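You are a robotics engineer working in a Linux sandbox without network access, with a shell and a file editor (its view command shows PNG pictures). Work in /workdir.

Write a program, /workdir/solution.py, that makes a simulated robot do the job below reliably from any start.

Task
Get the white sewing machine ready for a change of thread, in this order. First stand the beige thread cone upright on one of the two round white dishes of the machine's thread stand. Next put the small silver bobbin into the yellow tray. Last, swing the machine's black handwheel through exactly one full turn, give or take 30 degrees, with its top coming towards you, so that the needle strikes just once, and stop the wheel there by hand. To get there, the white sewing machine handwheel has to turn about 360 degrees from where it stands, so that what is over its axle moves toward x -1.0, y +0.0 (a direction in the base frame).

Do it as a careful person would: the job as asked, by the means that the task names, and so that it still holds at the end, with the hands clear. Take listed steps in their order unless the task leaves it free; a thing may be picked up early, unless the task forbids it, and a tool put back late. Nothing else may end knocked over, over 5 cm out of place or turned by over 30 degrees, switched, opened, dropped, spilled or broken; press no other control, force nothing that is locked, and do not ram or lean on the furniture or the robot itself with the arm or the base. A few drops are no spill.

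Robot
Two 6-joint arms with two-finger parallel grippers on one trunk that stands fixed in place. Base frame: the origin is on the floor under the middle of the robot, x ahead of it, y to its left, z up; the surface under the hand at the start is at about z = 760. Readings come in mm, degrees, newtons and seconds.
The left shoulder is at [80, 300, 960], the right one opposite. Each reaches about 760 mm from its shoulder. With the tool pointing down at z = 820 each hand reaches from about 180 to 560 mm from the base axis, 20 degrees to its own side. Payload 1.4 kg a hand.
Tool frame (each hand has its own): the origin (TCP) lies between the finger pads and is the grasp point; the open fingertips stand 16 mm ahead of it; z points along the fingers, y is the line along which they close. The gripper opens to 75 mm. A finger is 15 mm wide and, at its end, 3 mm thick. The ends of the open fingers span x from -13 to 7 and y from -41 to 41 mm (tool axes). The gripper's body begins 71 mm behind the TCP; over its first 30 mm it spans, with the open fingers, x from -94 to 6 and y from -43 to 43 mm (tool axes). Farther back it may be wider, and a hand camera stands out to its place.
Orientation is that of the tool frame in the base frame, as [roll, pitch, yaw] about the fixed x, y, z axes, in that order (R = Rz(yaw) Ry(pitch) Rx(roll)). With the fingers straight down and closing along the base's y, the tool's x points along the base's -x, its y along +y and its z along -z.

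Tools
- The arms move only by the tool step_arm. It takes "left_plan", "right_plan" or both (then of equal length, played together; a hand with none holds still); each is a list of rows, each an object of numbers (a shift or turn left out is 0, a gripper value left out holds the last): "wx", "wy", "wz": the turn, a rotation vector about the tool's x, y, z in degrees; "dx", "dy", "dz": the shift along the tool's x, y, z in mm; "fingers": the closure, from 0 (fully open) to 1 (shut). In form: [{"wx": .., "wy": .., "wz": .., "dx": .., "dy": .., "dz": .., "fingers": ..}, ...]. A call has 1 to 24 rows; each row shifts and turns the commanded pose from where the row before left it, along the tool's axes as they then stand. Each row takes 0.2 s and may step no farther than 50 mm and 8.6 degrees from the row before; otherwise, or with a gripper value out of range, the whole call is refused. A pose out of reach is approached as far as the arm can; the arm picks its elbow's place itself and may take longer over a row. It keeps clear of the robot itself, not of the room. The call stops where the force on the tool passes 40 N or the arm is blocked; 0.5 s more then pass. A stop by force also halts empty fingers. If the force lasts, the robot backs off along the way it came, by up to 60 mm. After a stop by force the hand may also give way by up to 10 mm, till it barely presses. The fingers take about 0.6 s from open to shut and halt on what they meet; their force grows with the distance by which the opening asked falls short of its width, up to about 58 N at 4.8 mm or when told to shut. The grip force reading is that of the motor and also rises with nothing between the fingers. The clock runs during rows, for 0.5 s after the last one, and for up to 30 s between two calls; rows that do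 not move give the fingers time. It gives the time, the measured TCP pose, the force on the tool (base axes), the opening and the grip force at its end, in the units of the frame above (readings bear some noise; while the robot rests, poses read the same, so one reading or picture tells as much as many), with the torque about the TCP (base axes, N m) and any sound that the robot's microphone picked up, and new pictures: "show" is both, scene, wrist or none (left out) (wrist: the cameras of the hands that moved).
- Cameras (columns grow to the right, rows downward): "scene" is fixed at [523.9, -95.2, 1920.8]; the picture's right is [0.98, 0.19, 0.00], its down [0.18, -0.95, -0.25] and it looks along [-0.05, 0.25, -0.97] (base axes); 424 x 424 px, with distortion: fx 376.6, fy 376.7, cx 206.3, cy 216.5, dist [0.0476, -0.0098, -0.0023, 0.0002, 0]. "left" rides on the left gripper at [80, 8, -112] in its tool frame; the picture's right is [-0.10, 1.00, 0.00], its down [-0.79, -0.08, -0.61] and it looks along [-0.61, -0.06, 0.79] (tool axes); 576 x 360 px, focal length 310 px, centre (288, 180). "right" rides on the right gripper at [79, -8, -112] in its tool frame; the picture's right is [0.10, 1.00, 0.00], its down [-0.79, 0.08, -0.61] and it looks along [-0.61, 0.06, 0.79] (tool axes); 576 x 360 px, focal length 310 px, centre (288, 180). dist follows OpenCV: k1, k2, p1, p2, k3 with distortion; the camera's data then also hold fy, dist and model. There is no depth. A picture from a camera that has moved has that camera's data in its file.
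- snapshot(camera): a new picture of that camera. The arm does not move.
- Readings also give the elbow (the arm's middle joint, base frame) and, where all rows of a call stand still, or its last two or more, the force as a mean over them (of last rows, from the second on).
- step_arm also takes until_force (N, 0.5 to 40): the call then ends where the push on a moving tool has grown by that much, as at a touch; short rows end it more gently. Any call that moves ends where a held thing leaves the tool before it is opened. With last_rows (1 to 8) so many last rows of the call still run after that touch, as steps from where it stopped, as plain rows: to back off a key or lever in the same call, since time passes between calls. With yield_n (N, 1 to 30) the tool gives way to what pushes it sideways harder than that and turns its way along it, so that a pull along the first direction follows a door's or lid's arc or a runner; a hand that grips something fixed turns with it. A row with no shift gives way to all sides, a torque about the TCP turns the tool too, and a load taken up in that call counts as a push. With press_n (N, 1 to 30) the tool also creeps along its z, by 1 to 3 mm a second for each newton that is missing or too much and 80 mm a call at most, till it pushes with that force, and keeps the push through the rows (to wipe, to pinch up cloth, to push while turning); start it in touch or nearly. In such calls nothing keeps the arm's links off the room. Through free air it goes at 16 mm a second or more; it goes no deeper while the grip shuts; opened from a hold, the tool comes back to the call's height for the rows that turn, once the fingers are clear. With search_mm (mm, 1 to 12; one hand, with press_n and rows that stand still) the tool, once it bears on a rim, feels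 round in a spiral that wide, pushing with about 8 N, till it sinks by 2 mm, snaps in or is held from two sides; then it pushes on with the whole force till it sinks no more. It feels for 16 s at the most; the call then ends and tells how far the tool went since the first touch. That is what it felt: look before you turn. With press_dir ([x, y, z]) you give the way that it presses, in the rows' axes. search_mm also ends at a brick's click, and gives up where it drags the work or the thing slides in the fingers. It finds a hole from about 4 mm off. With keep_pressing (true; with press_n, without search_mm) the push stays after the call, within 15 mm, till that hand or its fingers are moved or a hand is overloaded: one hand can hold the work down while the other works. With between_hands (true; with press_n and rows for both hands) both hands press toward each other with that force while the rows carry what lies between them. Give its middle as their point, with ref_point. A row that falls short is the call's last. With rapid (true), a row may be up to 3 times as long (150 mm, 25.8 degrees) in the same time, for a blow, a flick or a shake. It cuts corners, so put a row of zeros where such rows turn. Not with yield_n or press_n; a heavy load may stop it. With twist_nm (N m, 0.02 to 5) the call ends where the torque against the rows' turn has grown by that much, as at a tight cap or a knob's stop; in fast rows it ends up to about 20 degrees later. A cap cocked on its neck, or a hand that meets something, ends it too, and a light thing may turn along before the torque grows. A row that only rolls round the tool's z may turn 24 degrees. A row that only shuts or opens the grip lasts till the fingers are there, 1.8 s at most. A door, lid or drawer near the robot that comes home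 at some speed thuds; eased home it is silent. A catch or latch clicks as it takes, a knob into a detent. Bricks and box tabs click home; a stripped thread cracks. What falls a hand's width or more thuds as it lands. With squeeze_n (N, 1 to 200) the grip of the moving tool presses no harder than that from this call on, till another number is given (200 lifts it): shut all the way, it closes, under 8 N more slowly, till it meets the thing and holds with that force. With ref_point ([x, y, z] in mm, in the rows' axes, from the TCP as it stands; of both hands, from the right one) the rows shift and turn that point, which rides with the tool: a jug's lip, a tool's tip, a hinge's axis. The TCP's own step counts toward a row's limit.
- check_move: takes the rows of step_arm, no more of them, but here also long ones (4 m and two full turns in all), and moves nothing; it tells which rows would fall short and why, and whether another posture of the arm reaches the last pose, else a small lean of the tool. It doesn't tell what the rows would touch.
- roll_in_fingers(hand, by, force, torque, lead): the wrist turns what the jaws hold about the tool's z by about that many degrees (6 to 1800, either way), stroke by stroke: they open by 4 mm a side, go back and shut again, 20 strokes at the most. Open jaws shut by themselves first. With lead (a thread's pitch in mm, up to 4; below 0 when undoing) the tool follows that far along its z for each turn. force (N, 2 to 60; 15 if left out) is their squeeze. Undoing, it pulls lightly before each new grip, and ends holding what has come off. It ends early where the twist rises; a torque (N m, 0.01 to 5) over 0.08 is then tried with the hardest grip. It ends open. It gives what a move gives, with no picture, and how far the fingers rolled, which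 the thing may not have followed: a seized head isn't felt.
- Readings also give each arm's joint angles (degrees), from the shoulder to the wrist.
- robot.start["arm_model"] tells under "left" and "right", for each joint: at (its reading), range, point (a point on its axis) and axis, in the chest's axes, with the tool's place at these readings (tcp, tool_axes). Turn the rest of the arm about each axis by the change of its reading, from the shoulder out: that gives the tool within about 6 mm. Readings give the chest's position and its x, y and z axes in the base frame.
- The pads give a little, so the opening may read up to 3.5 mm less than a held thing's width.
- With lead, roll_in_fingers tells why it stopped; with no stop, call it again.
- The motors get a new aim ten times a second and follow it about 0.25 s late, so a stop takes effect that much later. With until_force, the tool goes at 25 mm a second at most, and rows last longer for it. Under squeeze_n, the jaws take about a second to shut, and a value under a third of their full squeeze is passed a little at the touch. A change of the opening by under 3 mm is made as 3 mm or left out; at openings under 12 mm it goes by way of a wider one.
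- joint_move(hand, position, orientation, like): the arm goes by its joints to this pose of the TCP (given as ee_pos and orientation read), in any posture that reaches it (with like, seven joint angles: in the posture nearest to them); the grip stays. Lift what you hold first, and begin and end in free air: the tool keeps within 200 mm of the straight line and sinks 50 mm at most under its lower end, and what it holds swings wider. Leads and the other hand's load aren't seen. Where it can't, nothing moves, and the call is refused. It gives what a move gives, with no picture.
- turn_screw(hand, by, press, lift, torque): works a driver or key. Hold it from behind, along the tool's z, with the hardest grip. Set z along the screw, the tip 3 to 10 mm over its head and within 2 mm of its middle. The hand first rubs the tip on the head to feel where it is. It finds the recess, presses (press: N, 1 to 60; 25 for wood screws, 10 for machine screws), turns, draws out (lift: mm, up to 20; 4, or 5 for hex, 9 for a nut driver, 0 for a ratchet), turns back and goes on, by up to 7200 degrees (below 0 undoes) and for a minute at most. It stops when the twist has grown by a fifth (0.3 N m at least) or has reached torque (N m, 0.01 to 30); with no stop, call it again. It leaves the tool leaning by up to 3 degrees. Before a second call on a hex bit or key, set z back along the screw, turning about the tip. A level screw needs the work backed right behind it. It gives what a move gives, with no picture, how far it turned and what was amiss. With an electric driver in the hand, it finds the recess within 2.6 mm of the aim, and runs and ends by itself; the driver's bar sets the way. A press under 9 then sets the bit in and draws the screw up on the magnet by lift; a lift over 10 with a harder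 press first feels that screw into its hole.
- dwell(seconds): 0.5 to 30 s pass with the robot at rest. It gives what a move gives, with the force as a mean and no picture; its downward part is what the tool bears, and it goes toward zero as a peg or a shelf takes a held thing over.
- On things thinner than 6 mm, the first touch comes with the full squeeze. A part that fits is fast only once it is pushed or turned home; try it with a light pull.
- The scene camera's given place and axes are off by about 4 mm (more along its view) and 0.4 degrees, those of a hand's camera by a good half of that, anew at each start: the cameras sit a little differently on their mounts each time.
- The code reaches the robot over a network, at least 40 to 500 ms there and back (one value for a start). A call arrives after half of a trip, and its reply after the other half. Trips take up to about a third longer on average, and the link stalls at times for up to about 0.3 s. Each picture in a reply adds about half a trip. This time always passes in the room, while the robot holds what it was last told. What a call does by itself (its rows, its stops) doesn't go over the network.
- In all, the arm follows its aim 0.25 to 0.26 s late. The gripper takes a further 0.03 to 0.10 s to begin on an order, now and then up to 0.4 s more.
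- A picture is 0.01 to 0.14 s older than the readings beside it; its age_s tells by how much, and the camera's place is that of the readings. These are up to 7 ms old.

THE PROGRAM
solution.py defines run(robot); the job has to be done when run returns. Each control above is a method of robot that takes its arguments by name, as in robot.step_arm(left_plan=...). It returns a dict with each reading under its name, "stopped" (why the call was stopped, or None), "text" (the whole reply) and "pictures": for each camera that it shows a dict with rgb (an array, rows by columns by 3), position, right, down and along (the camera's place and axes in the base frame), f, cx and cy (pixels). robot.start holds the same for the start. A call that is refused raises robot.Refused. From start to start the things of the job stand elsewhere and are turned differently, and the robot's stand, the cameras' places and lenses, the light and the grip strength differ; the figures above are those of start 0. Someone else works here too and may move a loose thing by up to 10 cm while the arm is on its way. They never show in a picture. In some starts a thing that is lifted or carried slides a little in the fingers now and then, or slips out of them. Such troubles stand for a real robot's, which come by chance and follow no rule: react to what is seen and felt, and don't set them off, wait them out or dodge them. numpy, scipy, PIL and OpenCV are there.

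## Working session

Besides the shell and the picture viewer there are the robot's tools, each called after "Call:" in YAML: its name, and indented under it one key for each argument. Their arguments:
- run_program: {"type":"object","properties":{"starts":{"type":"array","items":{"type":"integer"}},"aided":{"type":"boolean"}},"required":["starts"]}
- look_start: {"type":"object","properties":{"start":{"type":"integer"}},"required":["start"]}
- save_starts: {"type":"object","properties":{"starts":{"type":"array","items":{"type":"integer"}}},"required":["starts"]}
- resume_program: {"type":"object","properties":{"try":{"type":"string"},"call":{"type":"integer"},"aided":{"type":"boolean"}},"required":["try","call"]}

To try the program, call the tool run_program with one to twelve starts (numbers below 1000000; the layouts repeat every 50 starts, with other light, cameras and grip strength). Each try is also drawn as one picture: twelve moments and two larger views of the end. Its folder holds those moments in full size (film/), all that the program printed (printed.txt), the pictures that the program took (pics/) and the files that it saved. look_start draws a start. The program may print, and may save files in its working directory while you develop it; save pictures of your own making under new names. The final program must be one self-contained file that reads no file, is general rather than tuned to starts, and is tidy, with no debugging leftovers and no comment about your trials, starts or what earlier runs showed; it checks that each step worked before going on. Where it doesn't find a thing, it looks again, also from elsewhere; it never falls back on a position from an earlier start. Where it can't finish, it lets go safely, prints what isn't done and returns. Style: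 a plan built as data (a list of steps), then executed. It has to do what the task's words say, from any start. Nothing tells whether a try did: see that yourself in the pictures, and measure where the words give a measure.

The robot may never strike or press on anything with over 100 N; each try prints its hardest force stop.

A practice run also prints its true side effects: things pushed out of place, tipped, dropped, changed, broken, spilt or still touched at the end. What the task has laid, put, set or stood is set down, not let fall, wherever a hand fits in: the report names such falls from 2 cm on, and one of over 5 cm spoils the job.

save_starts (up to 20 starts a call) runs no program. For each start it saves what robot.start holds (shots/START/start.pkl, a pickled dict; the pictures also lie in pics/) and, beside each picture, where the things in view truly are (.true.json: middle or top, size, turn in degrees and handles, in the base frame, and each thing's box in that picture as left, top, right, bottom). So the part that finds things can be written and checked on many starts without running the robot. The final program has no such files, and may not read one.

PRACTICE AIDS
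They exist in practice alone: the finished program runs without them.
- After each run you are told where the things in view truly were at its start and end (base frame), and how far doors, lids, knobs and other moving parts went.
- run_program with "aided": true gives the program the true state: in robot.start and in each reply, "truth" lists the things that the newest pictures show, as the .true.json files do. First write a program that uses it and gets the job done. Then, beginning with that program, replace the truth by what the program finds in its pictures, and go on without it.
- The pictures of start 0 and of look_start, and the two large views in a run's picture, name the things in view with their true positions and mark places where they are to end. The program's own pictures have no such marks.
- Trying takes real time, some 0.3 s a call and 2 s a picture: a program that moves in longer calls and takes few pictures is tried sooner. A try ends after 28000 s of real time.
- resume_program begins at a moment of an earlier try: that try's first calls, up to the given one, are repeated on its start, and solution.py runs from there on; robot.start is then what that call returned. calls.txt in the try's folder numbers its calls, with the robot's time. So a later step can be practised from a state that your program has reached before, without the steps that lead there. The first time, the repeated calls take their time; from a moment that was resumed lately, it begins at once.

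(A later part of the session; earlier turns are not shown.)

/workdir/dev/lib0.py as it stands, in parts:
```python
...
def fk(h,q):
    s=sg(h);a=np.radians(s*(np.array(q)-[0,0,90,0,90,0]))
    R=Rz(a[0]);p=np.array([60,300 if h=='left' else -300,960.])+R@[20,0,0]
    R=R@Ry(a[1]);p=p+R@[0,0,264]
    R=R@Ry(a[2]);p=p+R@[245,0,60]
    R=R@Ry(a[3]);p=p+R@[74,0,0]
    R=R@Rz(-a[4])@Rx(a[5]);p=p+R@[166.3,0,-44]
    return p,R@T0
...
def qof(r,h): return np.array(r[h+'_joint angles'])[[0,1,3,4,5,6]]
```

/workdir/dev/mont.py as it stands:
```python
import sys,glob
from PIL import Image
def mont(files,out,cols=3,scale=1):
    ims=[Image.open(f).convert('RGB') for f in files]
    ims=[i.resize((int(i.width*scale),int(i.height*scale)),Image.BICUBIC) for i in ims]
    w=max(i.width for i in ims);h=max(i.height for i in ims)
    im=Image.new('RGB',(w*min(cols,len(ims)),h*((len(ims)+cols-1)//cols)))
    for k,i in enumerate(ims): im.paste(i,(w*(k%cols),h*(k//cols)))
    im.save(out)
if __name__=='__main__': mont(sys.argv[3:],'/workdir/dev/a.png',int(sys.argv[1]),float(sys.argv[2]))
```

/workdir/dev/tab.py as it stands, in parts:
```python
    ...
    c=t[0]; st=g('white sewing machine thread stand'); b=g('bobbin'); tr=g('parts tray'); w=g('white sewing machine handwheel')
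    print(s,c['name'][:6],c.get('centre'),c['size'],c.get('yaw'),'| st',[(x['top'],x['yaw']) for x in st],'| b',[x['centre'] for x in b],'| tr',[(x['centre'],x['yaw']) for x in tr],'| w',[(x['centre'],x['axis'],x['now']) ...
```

```bash
cd /workdir
cat > dev/data.py <<'E'
import json,pickle,numpy as np,cv2
def load(s):
    d=pickle.load(open(f'/workdir/shots/{s}/start.pkl','rb'));t=[]
    for c in ['scene','left','right']: t+=json.load(open(f'/workdir/shots/{s}/pics/000_{c}.true.json'))['things']
    w=[x for x in t if x['name'].endswith('handwheel')][0]
    ax=np.array(w['axis']);ax/=np.linalg.norm(ax);Y=-ax;X=np.array([Y[1],-Y[0],0])
    M=np.eye(4);M[:3,0]=X;M[:3,1]=Y;M[:2,3]=w['centre'][:2]
    tr=[x for x in t if x['name'] in('parts tray','finished tray')][0]
    return d,dict(M=M,cone=np.array(t[0]['centre']),bobbin=np.array([x for x in t if x['name']=='bobbin'][0]['centre']),tray=np.array(tr.get('centre',tr.get('top'))),tray_yaw=tr['yaw'],all=t)
def proj(p,P):
    d=np.asarray(P,float)-p['position'];z=d@p['along'];x=d@p['right']/z;y=d@p['down']/z
    if 'dist' in p:
        k1,k2,p1,p2,k3=p['dist'];r=x*x+y*y;g=1+r*(k1+r*(k2+r*k3))
        x,y=x*g+2*p1*x*y+p2*(r+2*x*x),y*g+p1*(r+2*y*y)+2*p2*x*y
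    return np.stack([p['cx']+p['f']*x,p['cy']+p.get('fy',p['f'])*y],-1)
E
python3 - <<'E'
import sys;sys.path.insert(0,'/workdir/dev')
from data import *
import warnings;warnings.simplefilter('ignore')
xs=np.arange(-560,460,2.);ys=np.arange(-700,900,2.)
X,Y=np.meshgrid(xs,ys,indexing='ij')
A=[]
for s in range(50):
    d,t=load(s);p=d['pictures']['scene']
    P=np.stack([X,Y,X*0+780],-1)@t['M'][:3,:3].T+t['M'][:3,3]
    uv=proj(p,P).astype('f4')-.5
    im=cv2.remap(p['rgb'].astype('f4'),uv[...,0],uv[...,1],cv2.INTER_LINEAR,borderValue=(np.nan,)*3)
    im/=np.nanmedian(im[230:380,220:320],axis=(0,1));A.append(im)
m=np.nan_to_num(np.nanmedian(A,0));m=np.clip(m*200,0,255).astype('u1')
m=cv2.resize(m,None,fx=2,fy=2,interpolation=cv2.INTER_CUBIC)
for x in range(-500,460,100): cv2.line(m,(0,x+560),(1600,x+560),(255,0,0),1);cv2.putText(m,str(x),(2,x+556),0,.5,(255,0,0))
for y in range(-700,900,100): cv2.line(m,(y+700,0),(y+700,1020),(255,0,0),1);cv2.putText(m,str(y),(y+702,12),0,.5,(255,0,0))
cv2.imwrite('dev/a.png',m[...,::-1])
print({k:v for k,v in load(1)[0]['pictures']['left'].items() if k!='rgb'})
print([ (s,load(s)[0]['pictures']['left']['f'],'dist' in load(s)[0]['pictures']['left'],load(s)[0]['pictures']['scene']['rgb'].shape[0]) for s in range(0,50,4)])
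E
```

```text
{'position': array([ 212.2,  384.8, 1007.1]), 'right': array([0.1054, 0.9945, 0.0011]), 'down': array([ 0.7943, -0.0848,  0.6015]), 'along': array([ 0.5983, -0.0626, -0.7988]), 'f': 309.7, 'cx': 288.0, 'cy': 180.0, 'age_s': 0.109}
[(0, 309.7, False, 424), (4, 309.7, False, 424), (8, 309.7, False, 424), (12, 309.7, False, 424), (16, 309.7, False, 424), (20, 309.7, False, 424), (24, 309.7, False, 424), (28, 309.7, False, 424), (32, 309.7, False, 424), (36, 309.7, False, 424), (40, 309.7, False, 424), (44, 309.7, False, 424), (48, 309.7, False, 424)]
```

View /workdir/dev/a.png

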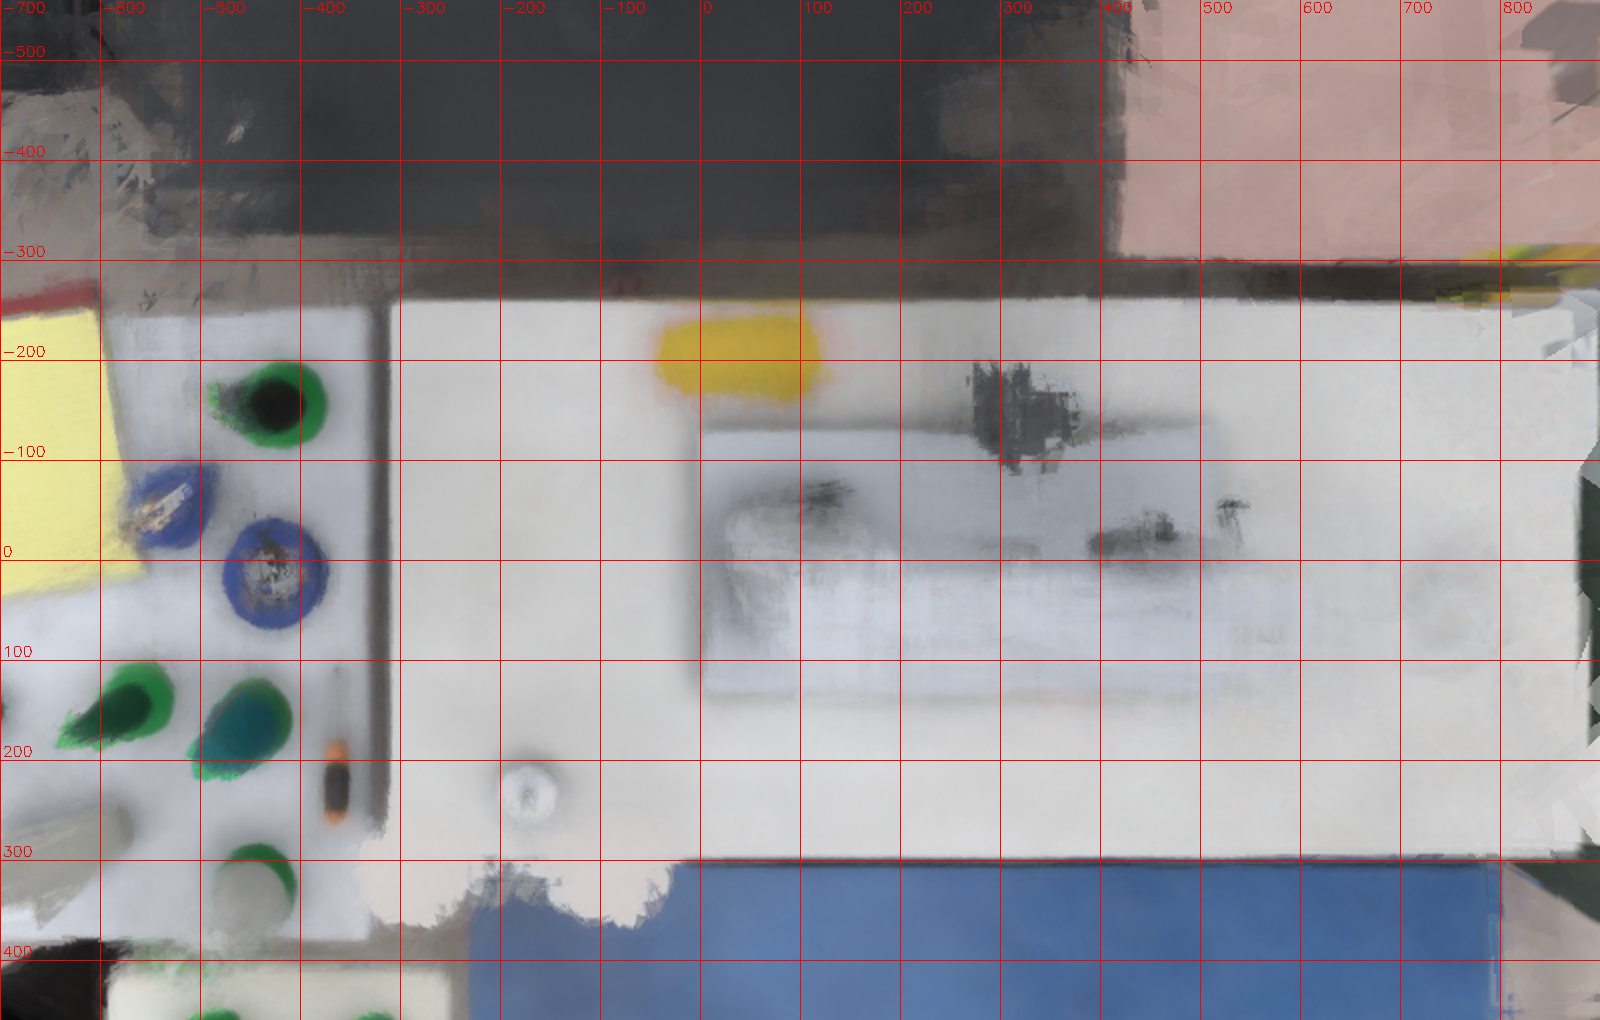

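```bash
cd /workdir; cat > dev/wire.py <<'E'
import sys;sys.path.insert(0,'/workdir/dev')
from data import *
def box(x0,x1,y0,y1,z0,z1):
    C=np.array([[x,y,z] for x in(x0,x1) for y in(y0,y1) for z in(z0,z1)],float)
    return [np.linspace(C[i],C[j],12) for i in range(8) for j in range(i+1,8) if bin(i^j).count('1')==1]
def circ(c,r,ax):
    a=np.linspace(0,2*np.pi,40);u=np.eye(3)[(ax+1)%3];v=np.eye(3)[(ax+2)%3]
    return [np.array(c)+r*(np.outer(np.cos(a),u)+np.outer(np.sin(a),v))]
def draw(p,lines,k=2,col=(255,0,0),im=None):
    if im is None: im=cv2.resize(p['rgb'],None,fx=k,fy=k,interpolation=cv2.INTER_CUBIC)
    for L in lines:
        ok=(L-p['position'])@p['along']>30
        uv=proj(p,L[ok])*k
        if len(uv)>1 and np.abs(uv).max()<1e4: cv2.polylines(im,[np.round((uv-.5)*8).astype('i4')],False,col,1,cv2.LINE_AA,3)
    return im
def tf(M,lines): return [L@M[:3,:3].T+M[:3,3] for L in lines]
def grid(ims,cols,out='/workdir/dev/a.png'):
    h=max(i.shape[0] for i in ims);w=max(i.shape[1] for i in ims)
    G=np.zeros((h*((len(ims)+cols-1)//cols),w*cols,3),'u1')
    for k,i in enumerate(ims): G[h*(k//cols):h*(k//cols)+i.shape[0],w*(k%cols):w*(k%cols)+i.shape[1]]=i
    cv2.imwrite(out,G[...,::-1])
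E
python3 - <<'E'
import sys;sys.path.insert(0,'/workdir/dev')
from wire import *
W=box(-262,298,-311,889,780,780)+box(-130,130,-5,515,798,798)+box(-62,62,20,160,798,1072)+box(-45,45,160,400,955,1060)+box(-50,50,400,490,890,1065)+circ([0,-15,1005],55,1)+circ([230,-86,966],55,2)+circ([230,-256,966],55,2)+circ([230,-171,790],30,2)+[np.linspace([230,-171,780],[230,-171,1480],10)]
B=box(-100,110,-380,380,893,893)
ims=[]
for s in [22,39,13,33]:
    d,t=load(s);p=d['pictures']['scene'];im=draw(p,tf(t['M'],W));ims.append(draw(p,B,im=im,col=(0,255,0)))
grid(ims,2)
E
```

```text
(no output)
```

View /workdir/dev/a.png

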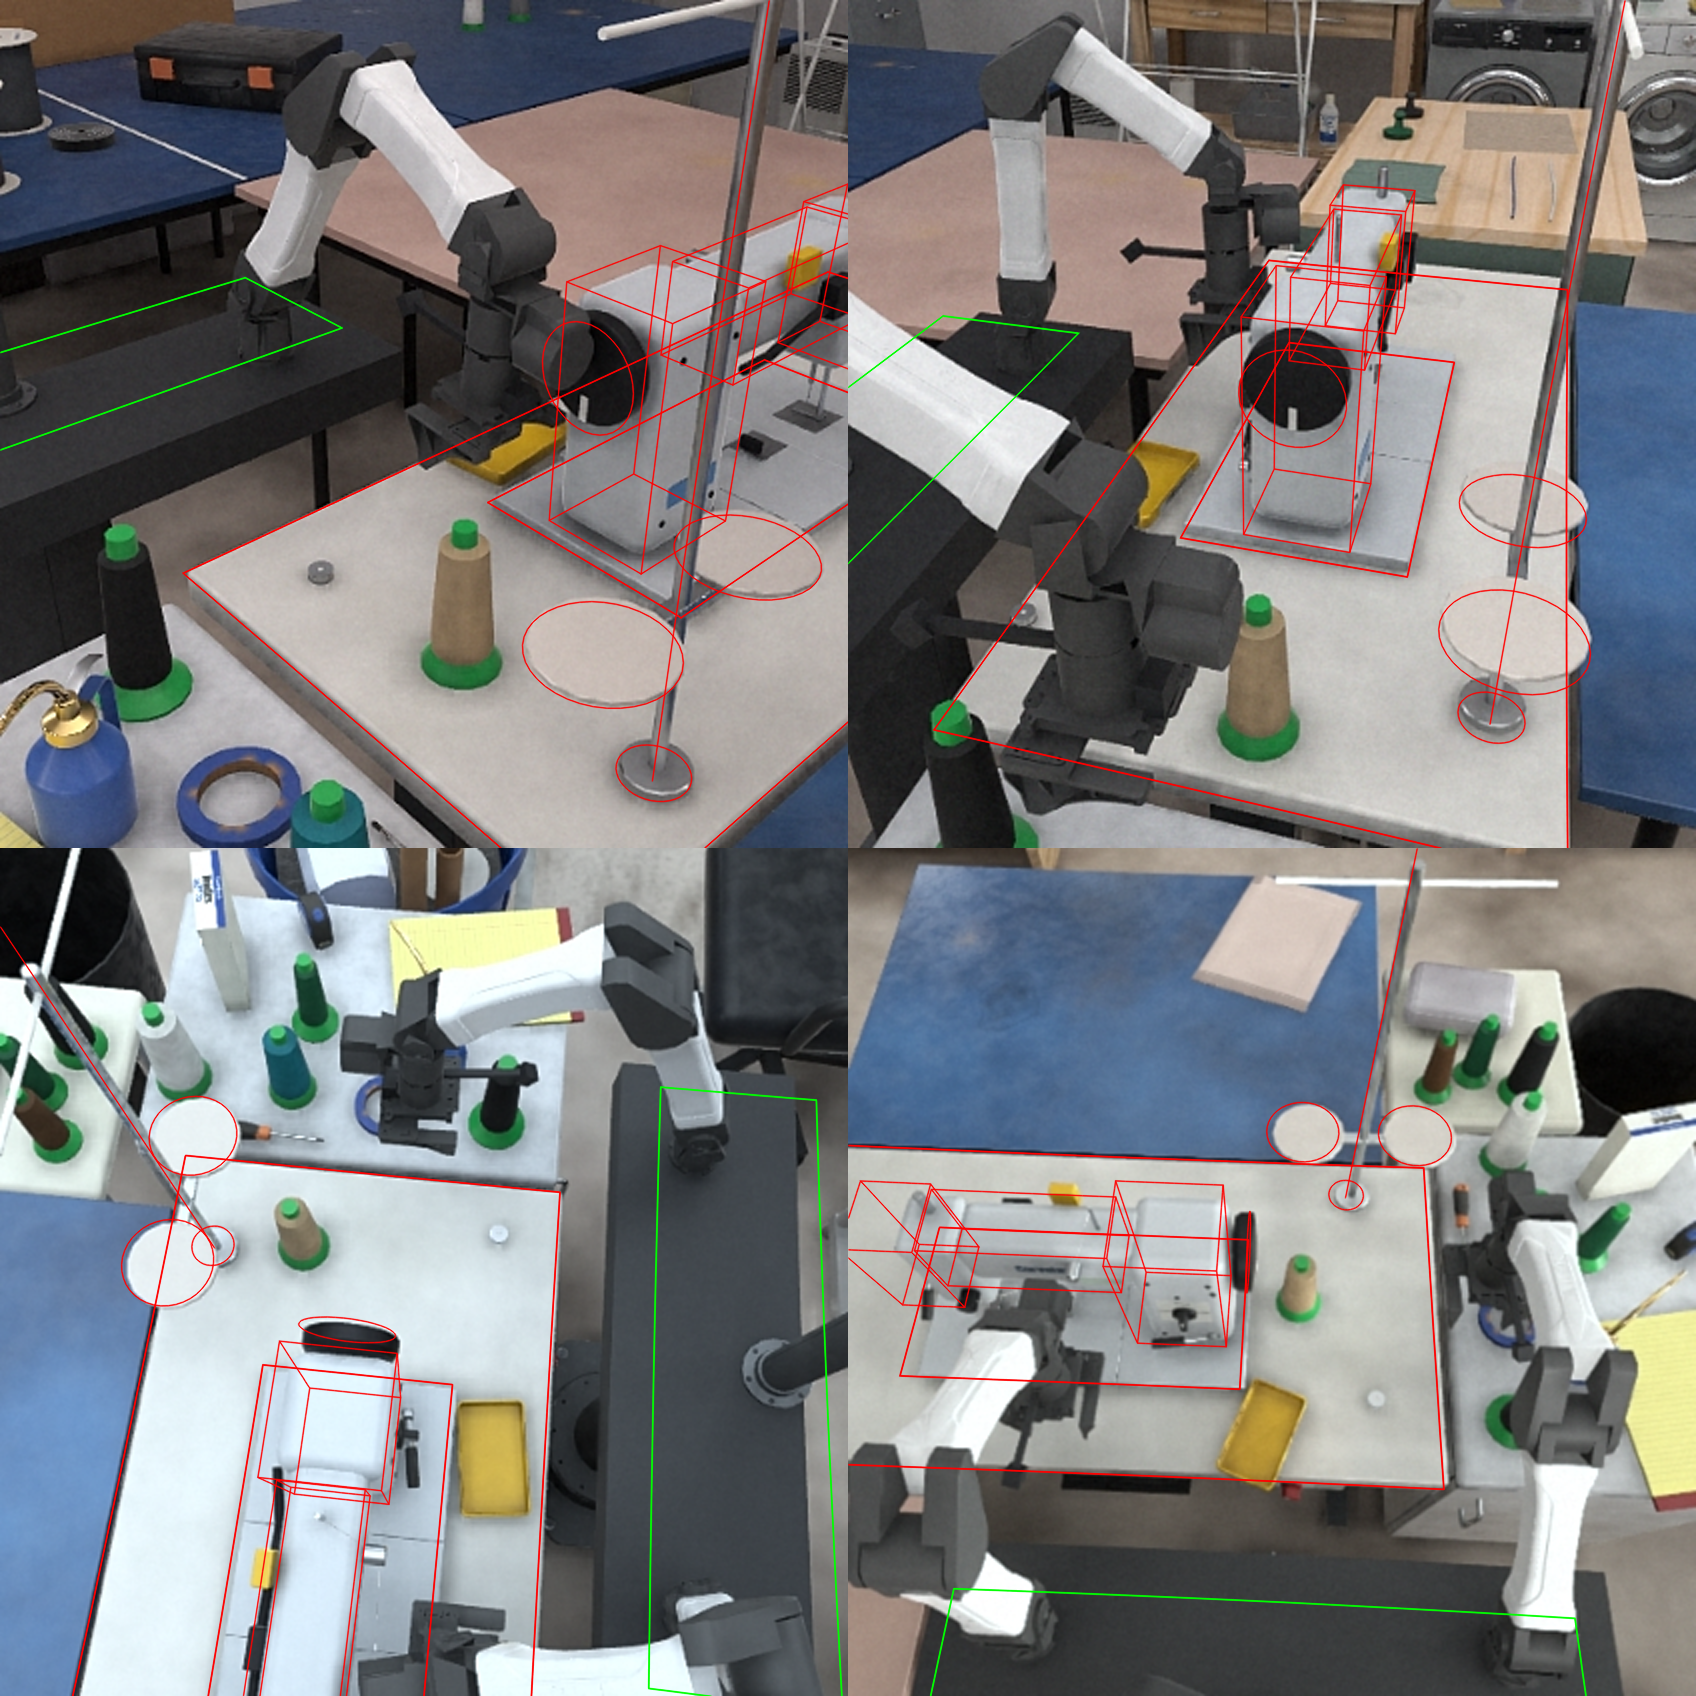

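```bash
cd /workdir; mkdir -p src; cat > src/a_arm.py <<'E'
"""Ready the sewing machine for a change of thread: cone on a dish, bobbin in the tray, one turn of the wheel."""
import cv2
import numpy as np
from scipy import ndimage, optimize
from scipy.spatial.transform import Rotation

HANDS = ("left", "right")
UP = np.array([0.0, 0.0, 1.0])


class Trouble(Exception):
    """A step did not go as planned."""


# ---------------------------------------------------------------- frames (4 x 4 matrices; mm and degrees)

def turn(axis, degrees):
    """Rotation about coordinate axis 0, 1 or 2; an array of angles gives a stack of frames."""
    angle = np.radians(degrees)
    i, j = (axis + 1) % 3, (axis + 2) % 3
    frame = np.tile(np.eye(4), np.shape(angle) + (1, 1))
    frame[..., i, i] = frame[..., j, j] = np.cos(angle)
    frame[..., j, i] = np.sin(angle)
    frame[..., i, j] = -np.sin(angle)
    return frame


def shift(offset):
    offset = np.asarray(offset, float)
    frame = np.tile(np.eye(4), offset.shape[:-1] + (1, 1))
    frame[..., :3, 3] = offset
    return frame


def twist(rotvec):
    rotvec = np.asarray(rotvec, float)
    frame = np.tile(np.eye(4), rotvec.shape[:-1] + (1, 1))
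    frame[..., :3, :3] = Rotation.from_rotvec(np.radians(rotvec)).as_matrix()
    return frame


def rotvec_of(frame):
    return Rotation.from_matrix(frame[..., :3, :3]).as_rotvec(degrees=True)


def apply(frame, points):
    """Points (n x 3) given in a frame, or in each of a stack of frames, as seen from outside."""
    return np.asarray(points, float) @ np.swapaxes(frame[..., :3, :3], -1, -2) + frame[..., None, :3, 3]


def wrap(degrees):
    return (degrees + 180.0) % 360.0 - 180.0


def heading(vector):
    return np.degrees(np.arctan2(vector[..., 1], vector[..., 0]))


def length(vectors):
    return np.linalg.norm(vectors, axis=-1)


def combinations(*ranges):
    """Every combination of the given values, as one array for each range."""
    return [axis.ravel() for axis in np.meshgrid(*ranges, indexing="ij")]


def blend(start, end, shares):
    """Poses on the straight way between two poses."""
    shares = np.asarray(shares, float)[:, None]
    poses = start @ twist(shares * rotvec_of(inverse(start) @ end))
    poses[:, :3, 3] = start[:3, 3] + shares * (end[:3, 3] - start[:3, 3])
    return poses


inverse = np.linalg.inv


# ---------------------------------------------------------------- the arms

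ARM_BASE = {"left": (60.0, 300.0, 960.0), "right": (60.0, -300.0, 960.0)}
JOINT_SIGNS = {"left": np.array([-1, 1, 1, 1, -1, -1]), "right": np.ones(6)}
JOINT_ZEROS = np.array([0, 0, 90, 0, 90, 0])
JOINT_LIMITS = np.array([[-148, -88, 2, -88, 2, -118], [173, 118, 175, 88, 178, 118]])
JOINT_STIFFNESS = np.array([80.0, 80.0, 80.0, 10.0, 10.0, 10.0])  # N m per radian
SHOULDER, UPPER_ARM, FOREARM, WRIST, FLANGE = 20.0, 264.0, (245.0, 0.0, 60.0), 74.0, (166.3, 0.0, -44.0)
FINGERTIP = 16.0
WIDEST = 75.0


def aim(azimuth, dip, roll=0.0):
    """Tool orientation whose fingers point along the azimuth and dip below the horizontal."""
    return turn(2, azimuth) @ turn(1, dip) @ turn(0, roll) @ turn(1, 90.0)


def link_frames(hand, joints):
    """Frames of the upper arm, forearm, wrist, hand mount and tool."""
    angles = JOINT_SIGNS[hand] * (np.asarray(joints, float) - JOINT_ZEROS)
    upper = shift(ARM_BASE[hand]) @ turn(2, angles[..., 0]) @ shift([SHOULDER, 0, 0]) @ turn(1, angles[..., 1])
    fore = upper @ shift([0, 0, UPPER_ARM]) @ turn(1, angles[..., 2])
    wrist = fore @ shift(FOREARM) @ turn(1, angles[..., 3])
    mount = wrist @ shift([WRIST, 0, 0]) @ turn(2, -angles[..., 4])
    tool = mount @ turn(0, angles[..., 5]) @ shift(FLANGE) @ turn(1, 90.0)
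    return upper, fore, wrist, mount, tool


def tool_pose(hand, joints):
    return link_frames(hand, joints)[-1]


def solve_joints(hand, poses):
    """Joint angles for tool poses; not-a-number where the arm is too short."""
    flange = poses @ turn(1, -90.0)
    centre = (flange @ shift(-np.array(FLANGE)))[..., :3, 3] - ARM_BASE[hand]
    swing = heading(centre)
    local = turn(2, -swing) @ flange
    dip = np.degrees(np.arctan2(-local[..., 2, 0], local[..., 0, 0]))
    yaw = -np.degrees(np.arcsin(np.clip(local[..., 1, 0], -1, 1)))
    rest = turn(2, yaw) @ turn(1, -dip) @ local
    roll = np.degrees(np.arctan2(rest[..., 2, 1], rest[..., 1, 1]))
    out = length(centre[..., :2]) - SHOULDER - WRIST * np.cos(np.radians(dip))
    up = centre[..., 2] + WRIST * np.sin(np.radians(dip))
    span = np.hypot(out, up)
    cosine = (UPPER_ARM ** 2 + span ** 2 - length(FOREARM) ** 2) / (2 * UPPER_ARM * span)
    lean = np.pi / 2 - np.arctan2(up, out) - np.arccos(np.where(np.abs(cosine) < 1, cosine, np.nan))
    slope = np.arctan2(up - UPPER_ARM * np.cos(lean), out - UPPER_ARM * np.sin(lean))
    fore = np.degrees(np.arctan2(FOREARM[2], FOREARM[0]) - slope)
    angles = np.stack([swing, np.degrees(lean), fore - np.degrees(lean), dip - fore, yaw, roll], axis=-1)
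    return JOINT_SIGNS[hand] * angles + JOINT_ZEROS


def joint_room(joints):
    """Degrees to the nearest joint limit or to a stretched elbow; negative where out of reach."""
    room = np.minimum(joints - JOINT_LIMITS[0], JOINT_LIMITS[1] - joints)
    room[..., 2] -= 18.0
    return np.nan_to_num(room.min(axis=-1), nan=-99.0)


def pushing_pose(hand, pose, force):
    """The pose to command so that the springy joints leave the fingertips at `pose`, pushing with `force`."""
    joints = solve_joints(hand, pose)
    tips = (tool_pose(hand, joints + np.vstack([np.zeros(6), 0.01 * np.eye(6)])) @ shift([0, 0, FINGERTIP]))[:, :3, 3]
    torques = (tips[1:] - tips[0]) / 1000.0 / np.radians(0.01) @ force
    return tool_pose(hand, joints + np.degrees(torques / JOINT_STIFFNESS))


def chain(start, end, count):
    """Balls (x, y, z, radius) in a row."""
    return np.linspace(start, end, count)


def finger_balls(opening):
    balls = []
    for side in (-1, 1):
        pad = side * opening / 2
        balls += [chain((-3, pad + side * 2, 9, 7), (-10, pad + side * 6, -25, 12), 4),
                  chain((-10, pad + side * 6, -42, 13), (-10, pad + side * 6, -62, 14), 2),
                  chain((-24, pad + side * 6, -36, 14), (-56, pad + side * 6, -66, 16), 3)]
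    return np.vstack(balls)


HAND_BALLS = np.vstack([[(x, y, -88, 22) for x in (-14, -44, -74) for y in (-28, 0, 28)],
                        [(-44, 0, -120, 36)], chain((5, 0, -135, 12), (55, 0, -124, 12), 4), [(80, 0, -116, 22)]])
LINK_BALLS = (chain((0, 0, 0, 42), (0, 0, UPPER_ARM, 45), 7),
              np.vstack([[(25, 0, 45, 50)], chain((70, 0, 60, 38), (245, 0, 60, 38), 6)]),
              np.array([(35, 0, 25, 36), (74, 0, 45, 36), (74, 0, 65, 36)]),
              np.array([(-12, 0, 0, 40), (18, 0, 0, 38)]))


def arm_balls(hand, joints, opening, load=None):
    """Centres and radii of balls that cover an arm; `load` holds more balls in the tool's frame."""
    tool = [HAND_BALLS, finger_balls(opening)] + ([] if load is None else [load])
    groups = LINK_BALLS + (np.vstack(tool),)
    centres = [apply(frame, balls[:, :3]) for frame, balls in zip(link_frames(hand, joints), groups)]
    return np.concatenate(centres, axis=-2), np.concatenate([balls[:, 3] for balls in groups])
E
python3 - <<'E'
import sys;sys.path[:0]=['/workdir/dev','/workdir/src']
from wire import *
from a_arm import *
import lib0
q=np.array([20,30,70,20,50,40.])
for h in HANDS:
    print(np.abs(tool_pose(h,q)[:3,3]-lib0.fk(h,q)[0]).max(),np.abs(tool_pose(h,q)[:3,:3]-lib0.fk(h,q)[1]).max(),solve_joints(h,tool_pose(h,q)))
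def balls(p,im,C,r,k,col=(255,255,0)):
    for c,a in zip(C,r):
        z=(c-p['position'])@p['along']
        if z>a: cv2.circle(im,tuple(np.round((proj(p,c)*k-.5)*8).astype(int).tolist()),int(8*k*p['f']*a/z),col,1,cv2.LINE_AA,3)
B=box(-100,160,-390,390,800,860)
ims=[]
for s,crop in [(22,(0,0,250,250)),(39,(0,0,424,424)),(13,(150,0,424,274)),(33,(0,174,250,424))]:
    d,t=load(s);p=d['pictures']['scene'];k=800/(crop[2]-crop[0])
    im=draw(p,B,k=k,col=(0,255,0));im=(255*(im/255.)**.7).astype('u1')
    for h in HANDS: balls(p,im,*arm_balls(h,lib0.qof(d,h),75),k)
    ims.append(im[int(crop[1]*k):int(crop[3]*k),int(crop[0]*k):int(crop[2]*k)])
grid(ims,2)
E
```

```text
0.0 5.551115123125783e-17 [20. 30. 70. 20. 50. 40.]
0.0 5.551115123125783e-17 [20. 30. 70. 20. 50. 40.]
```

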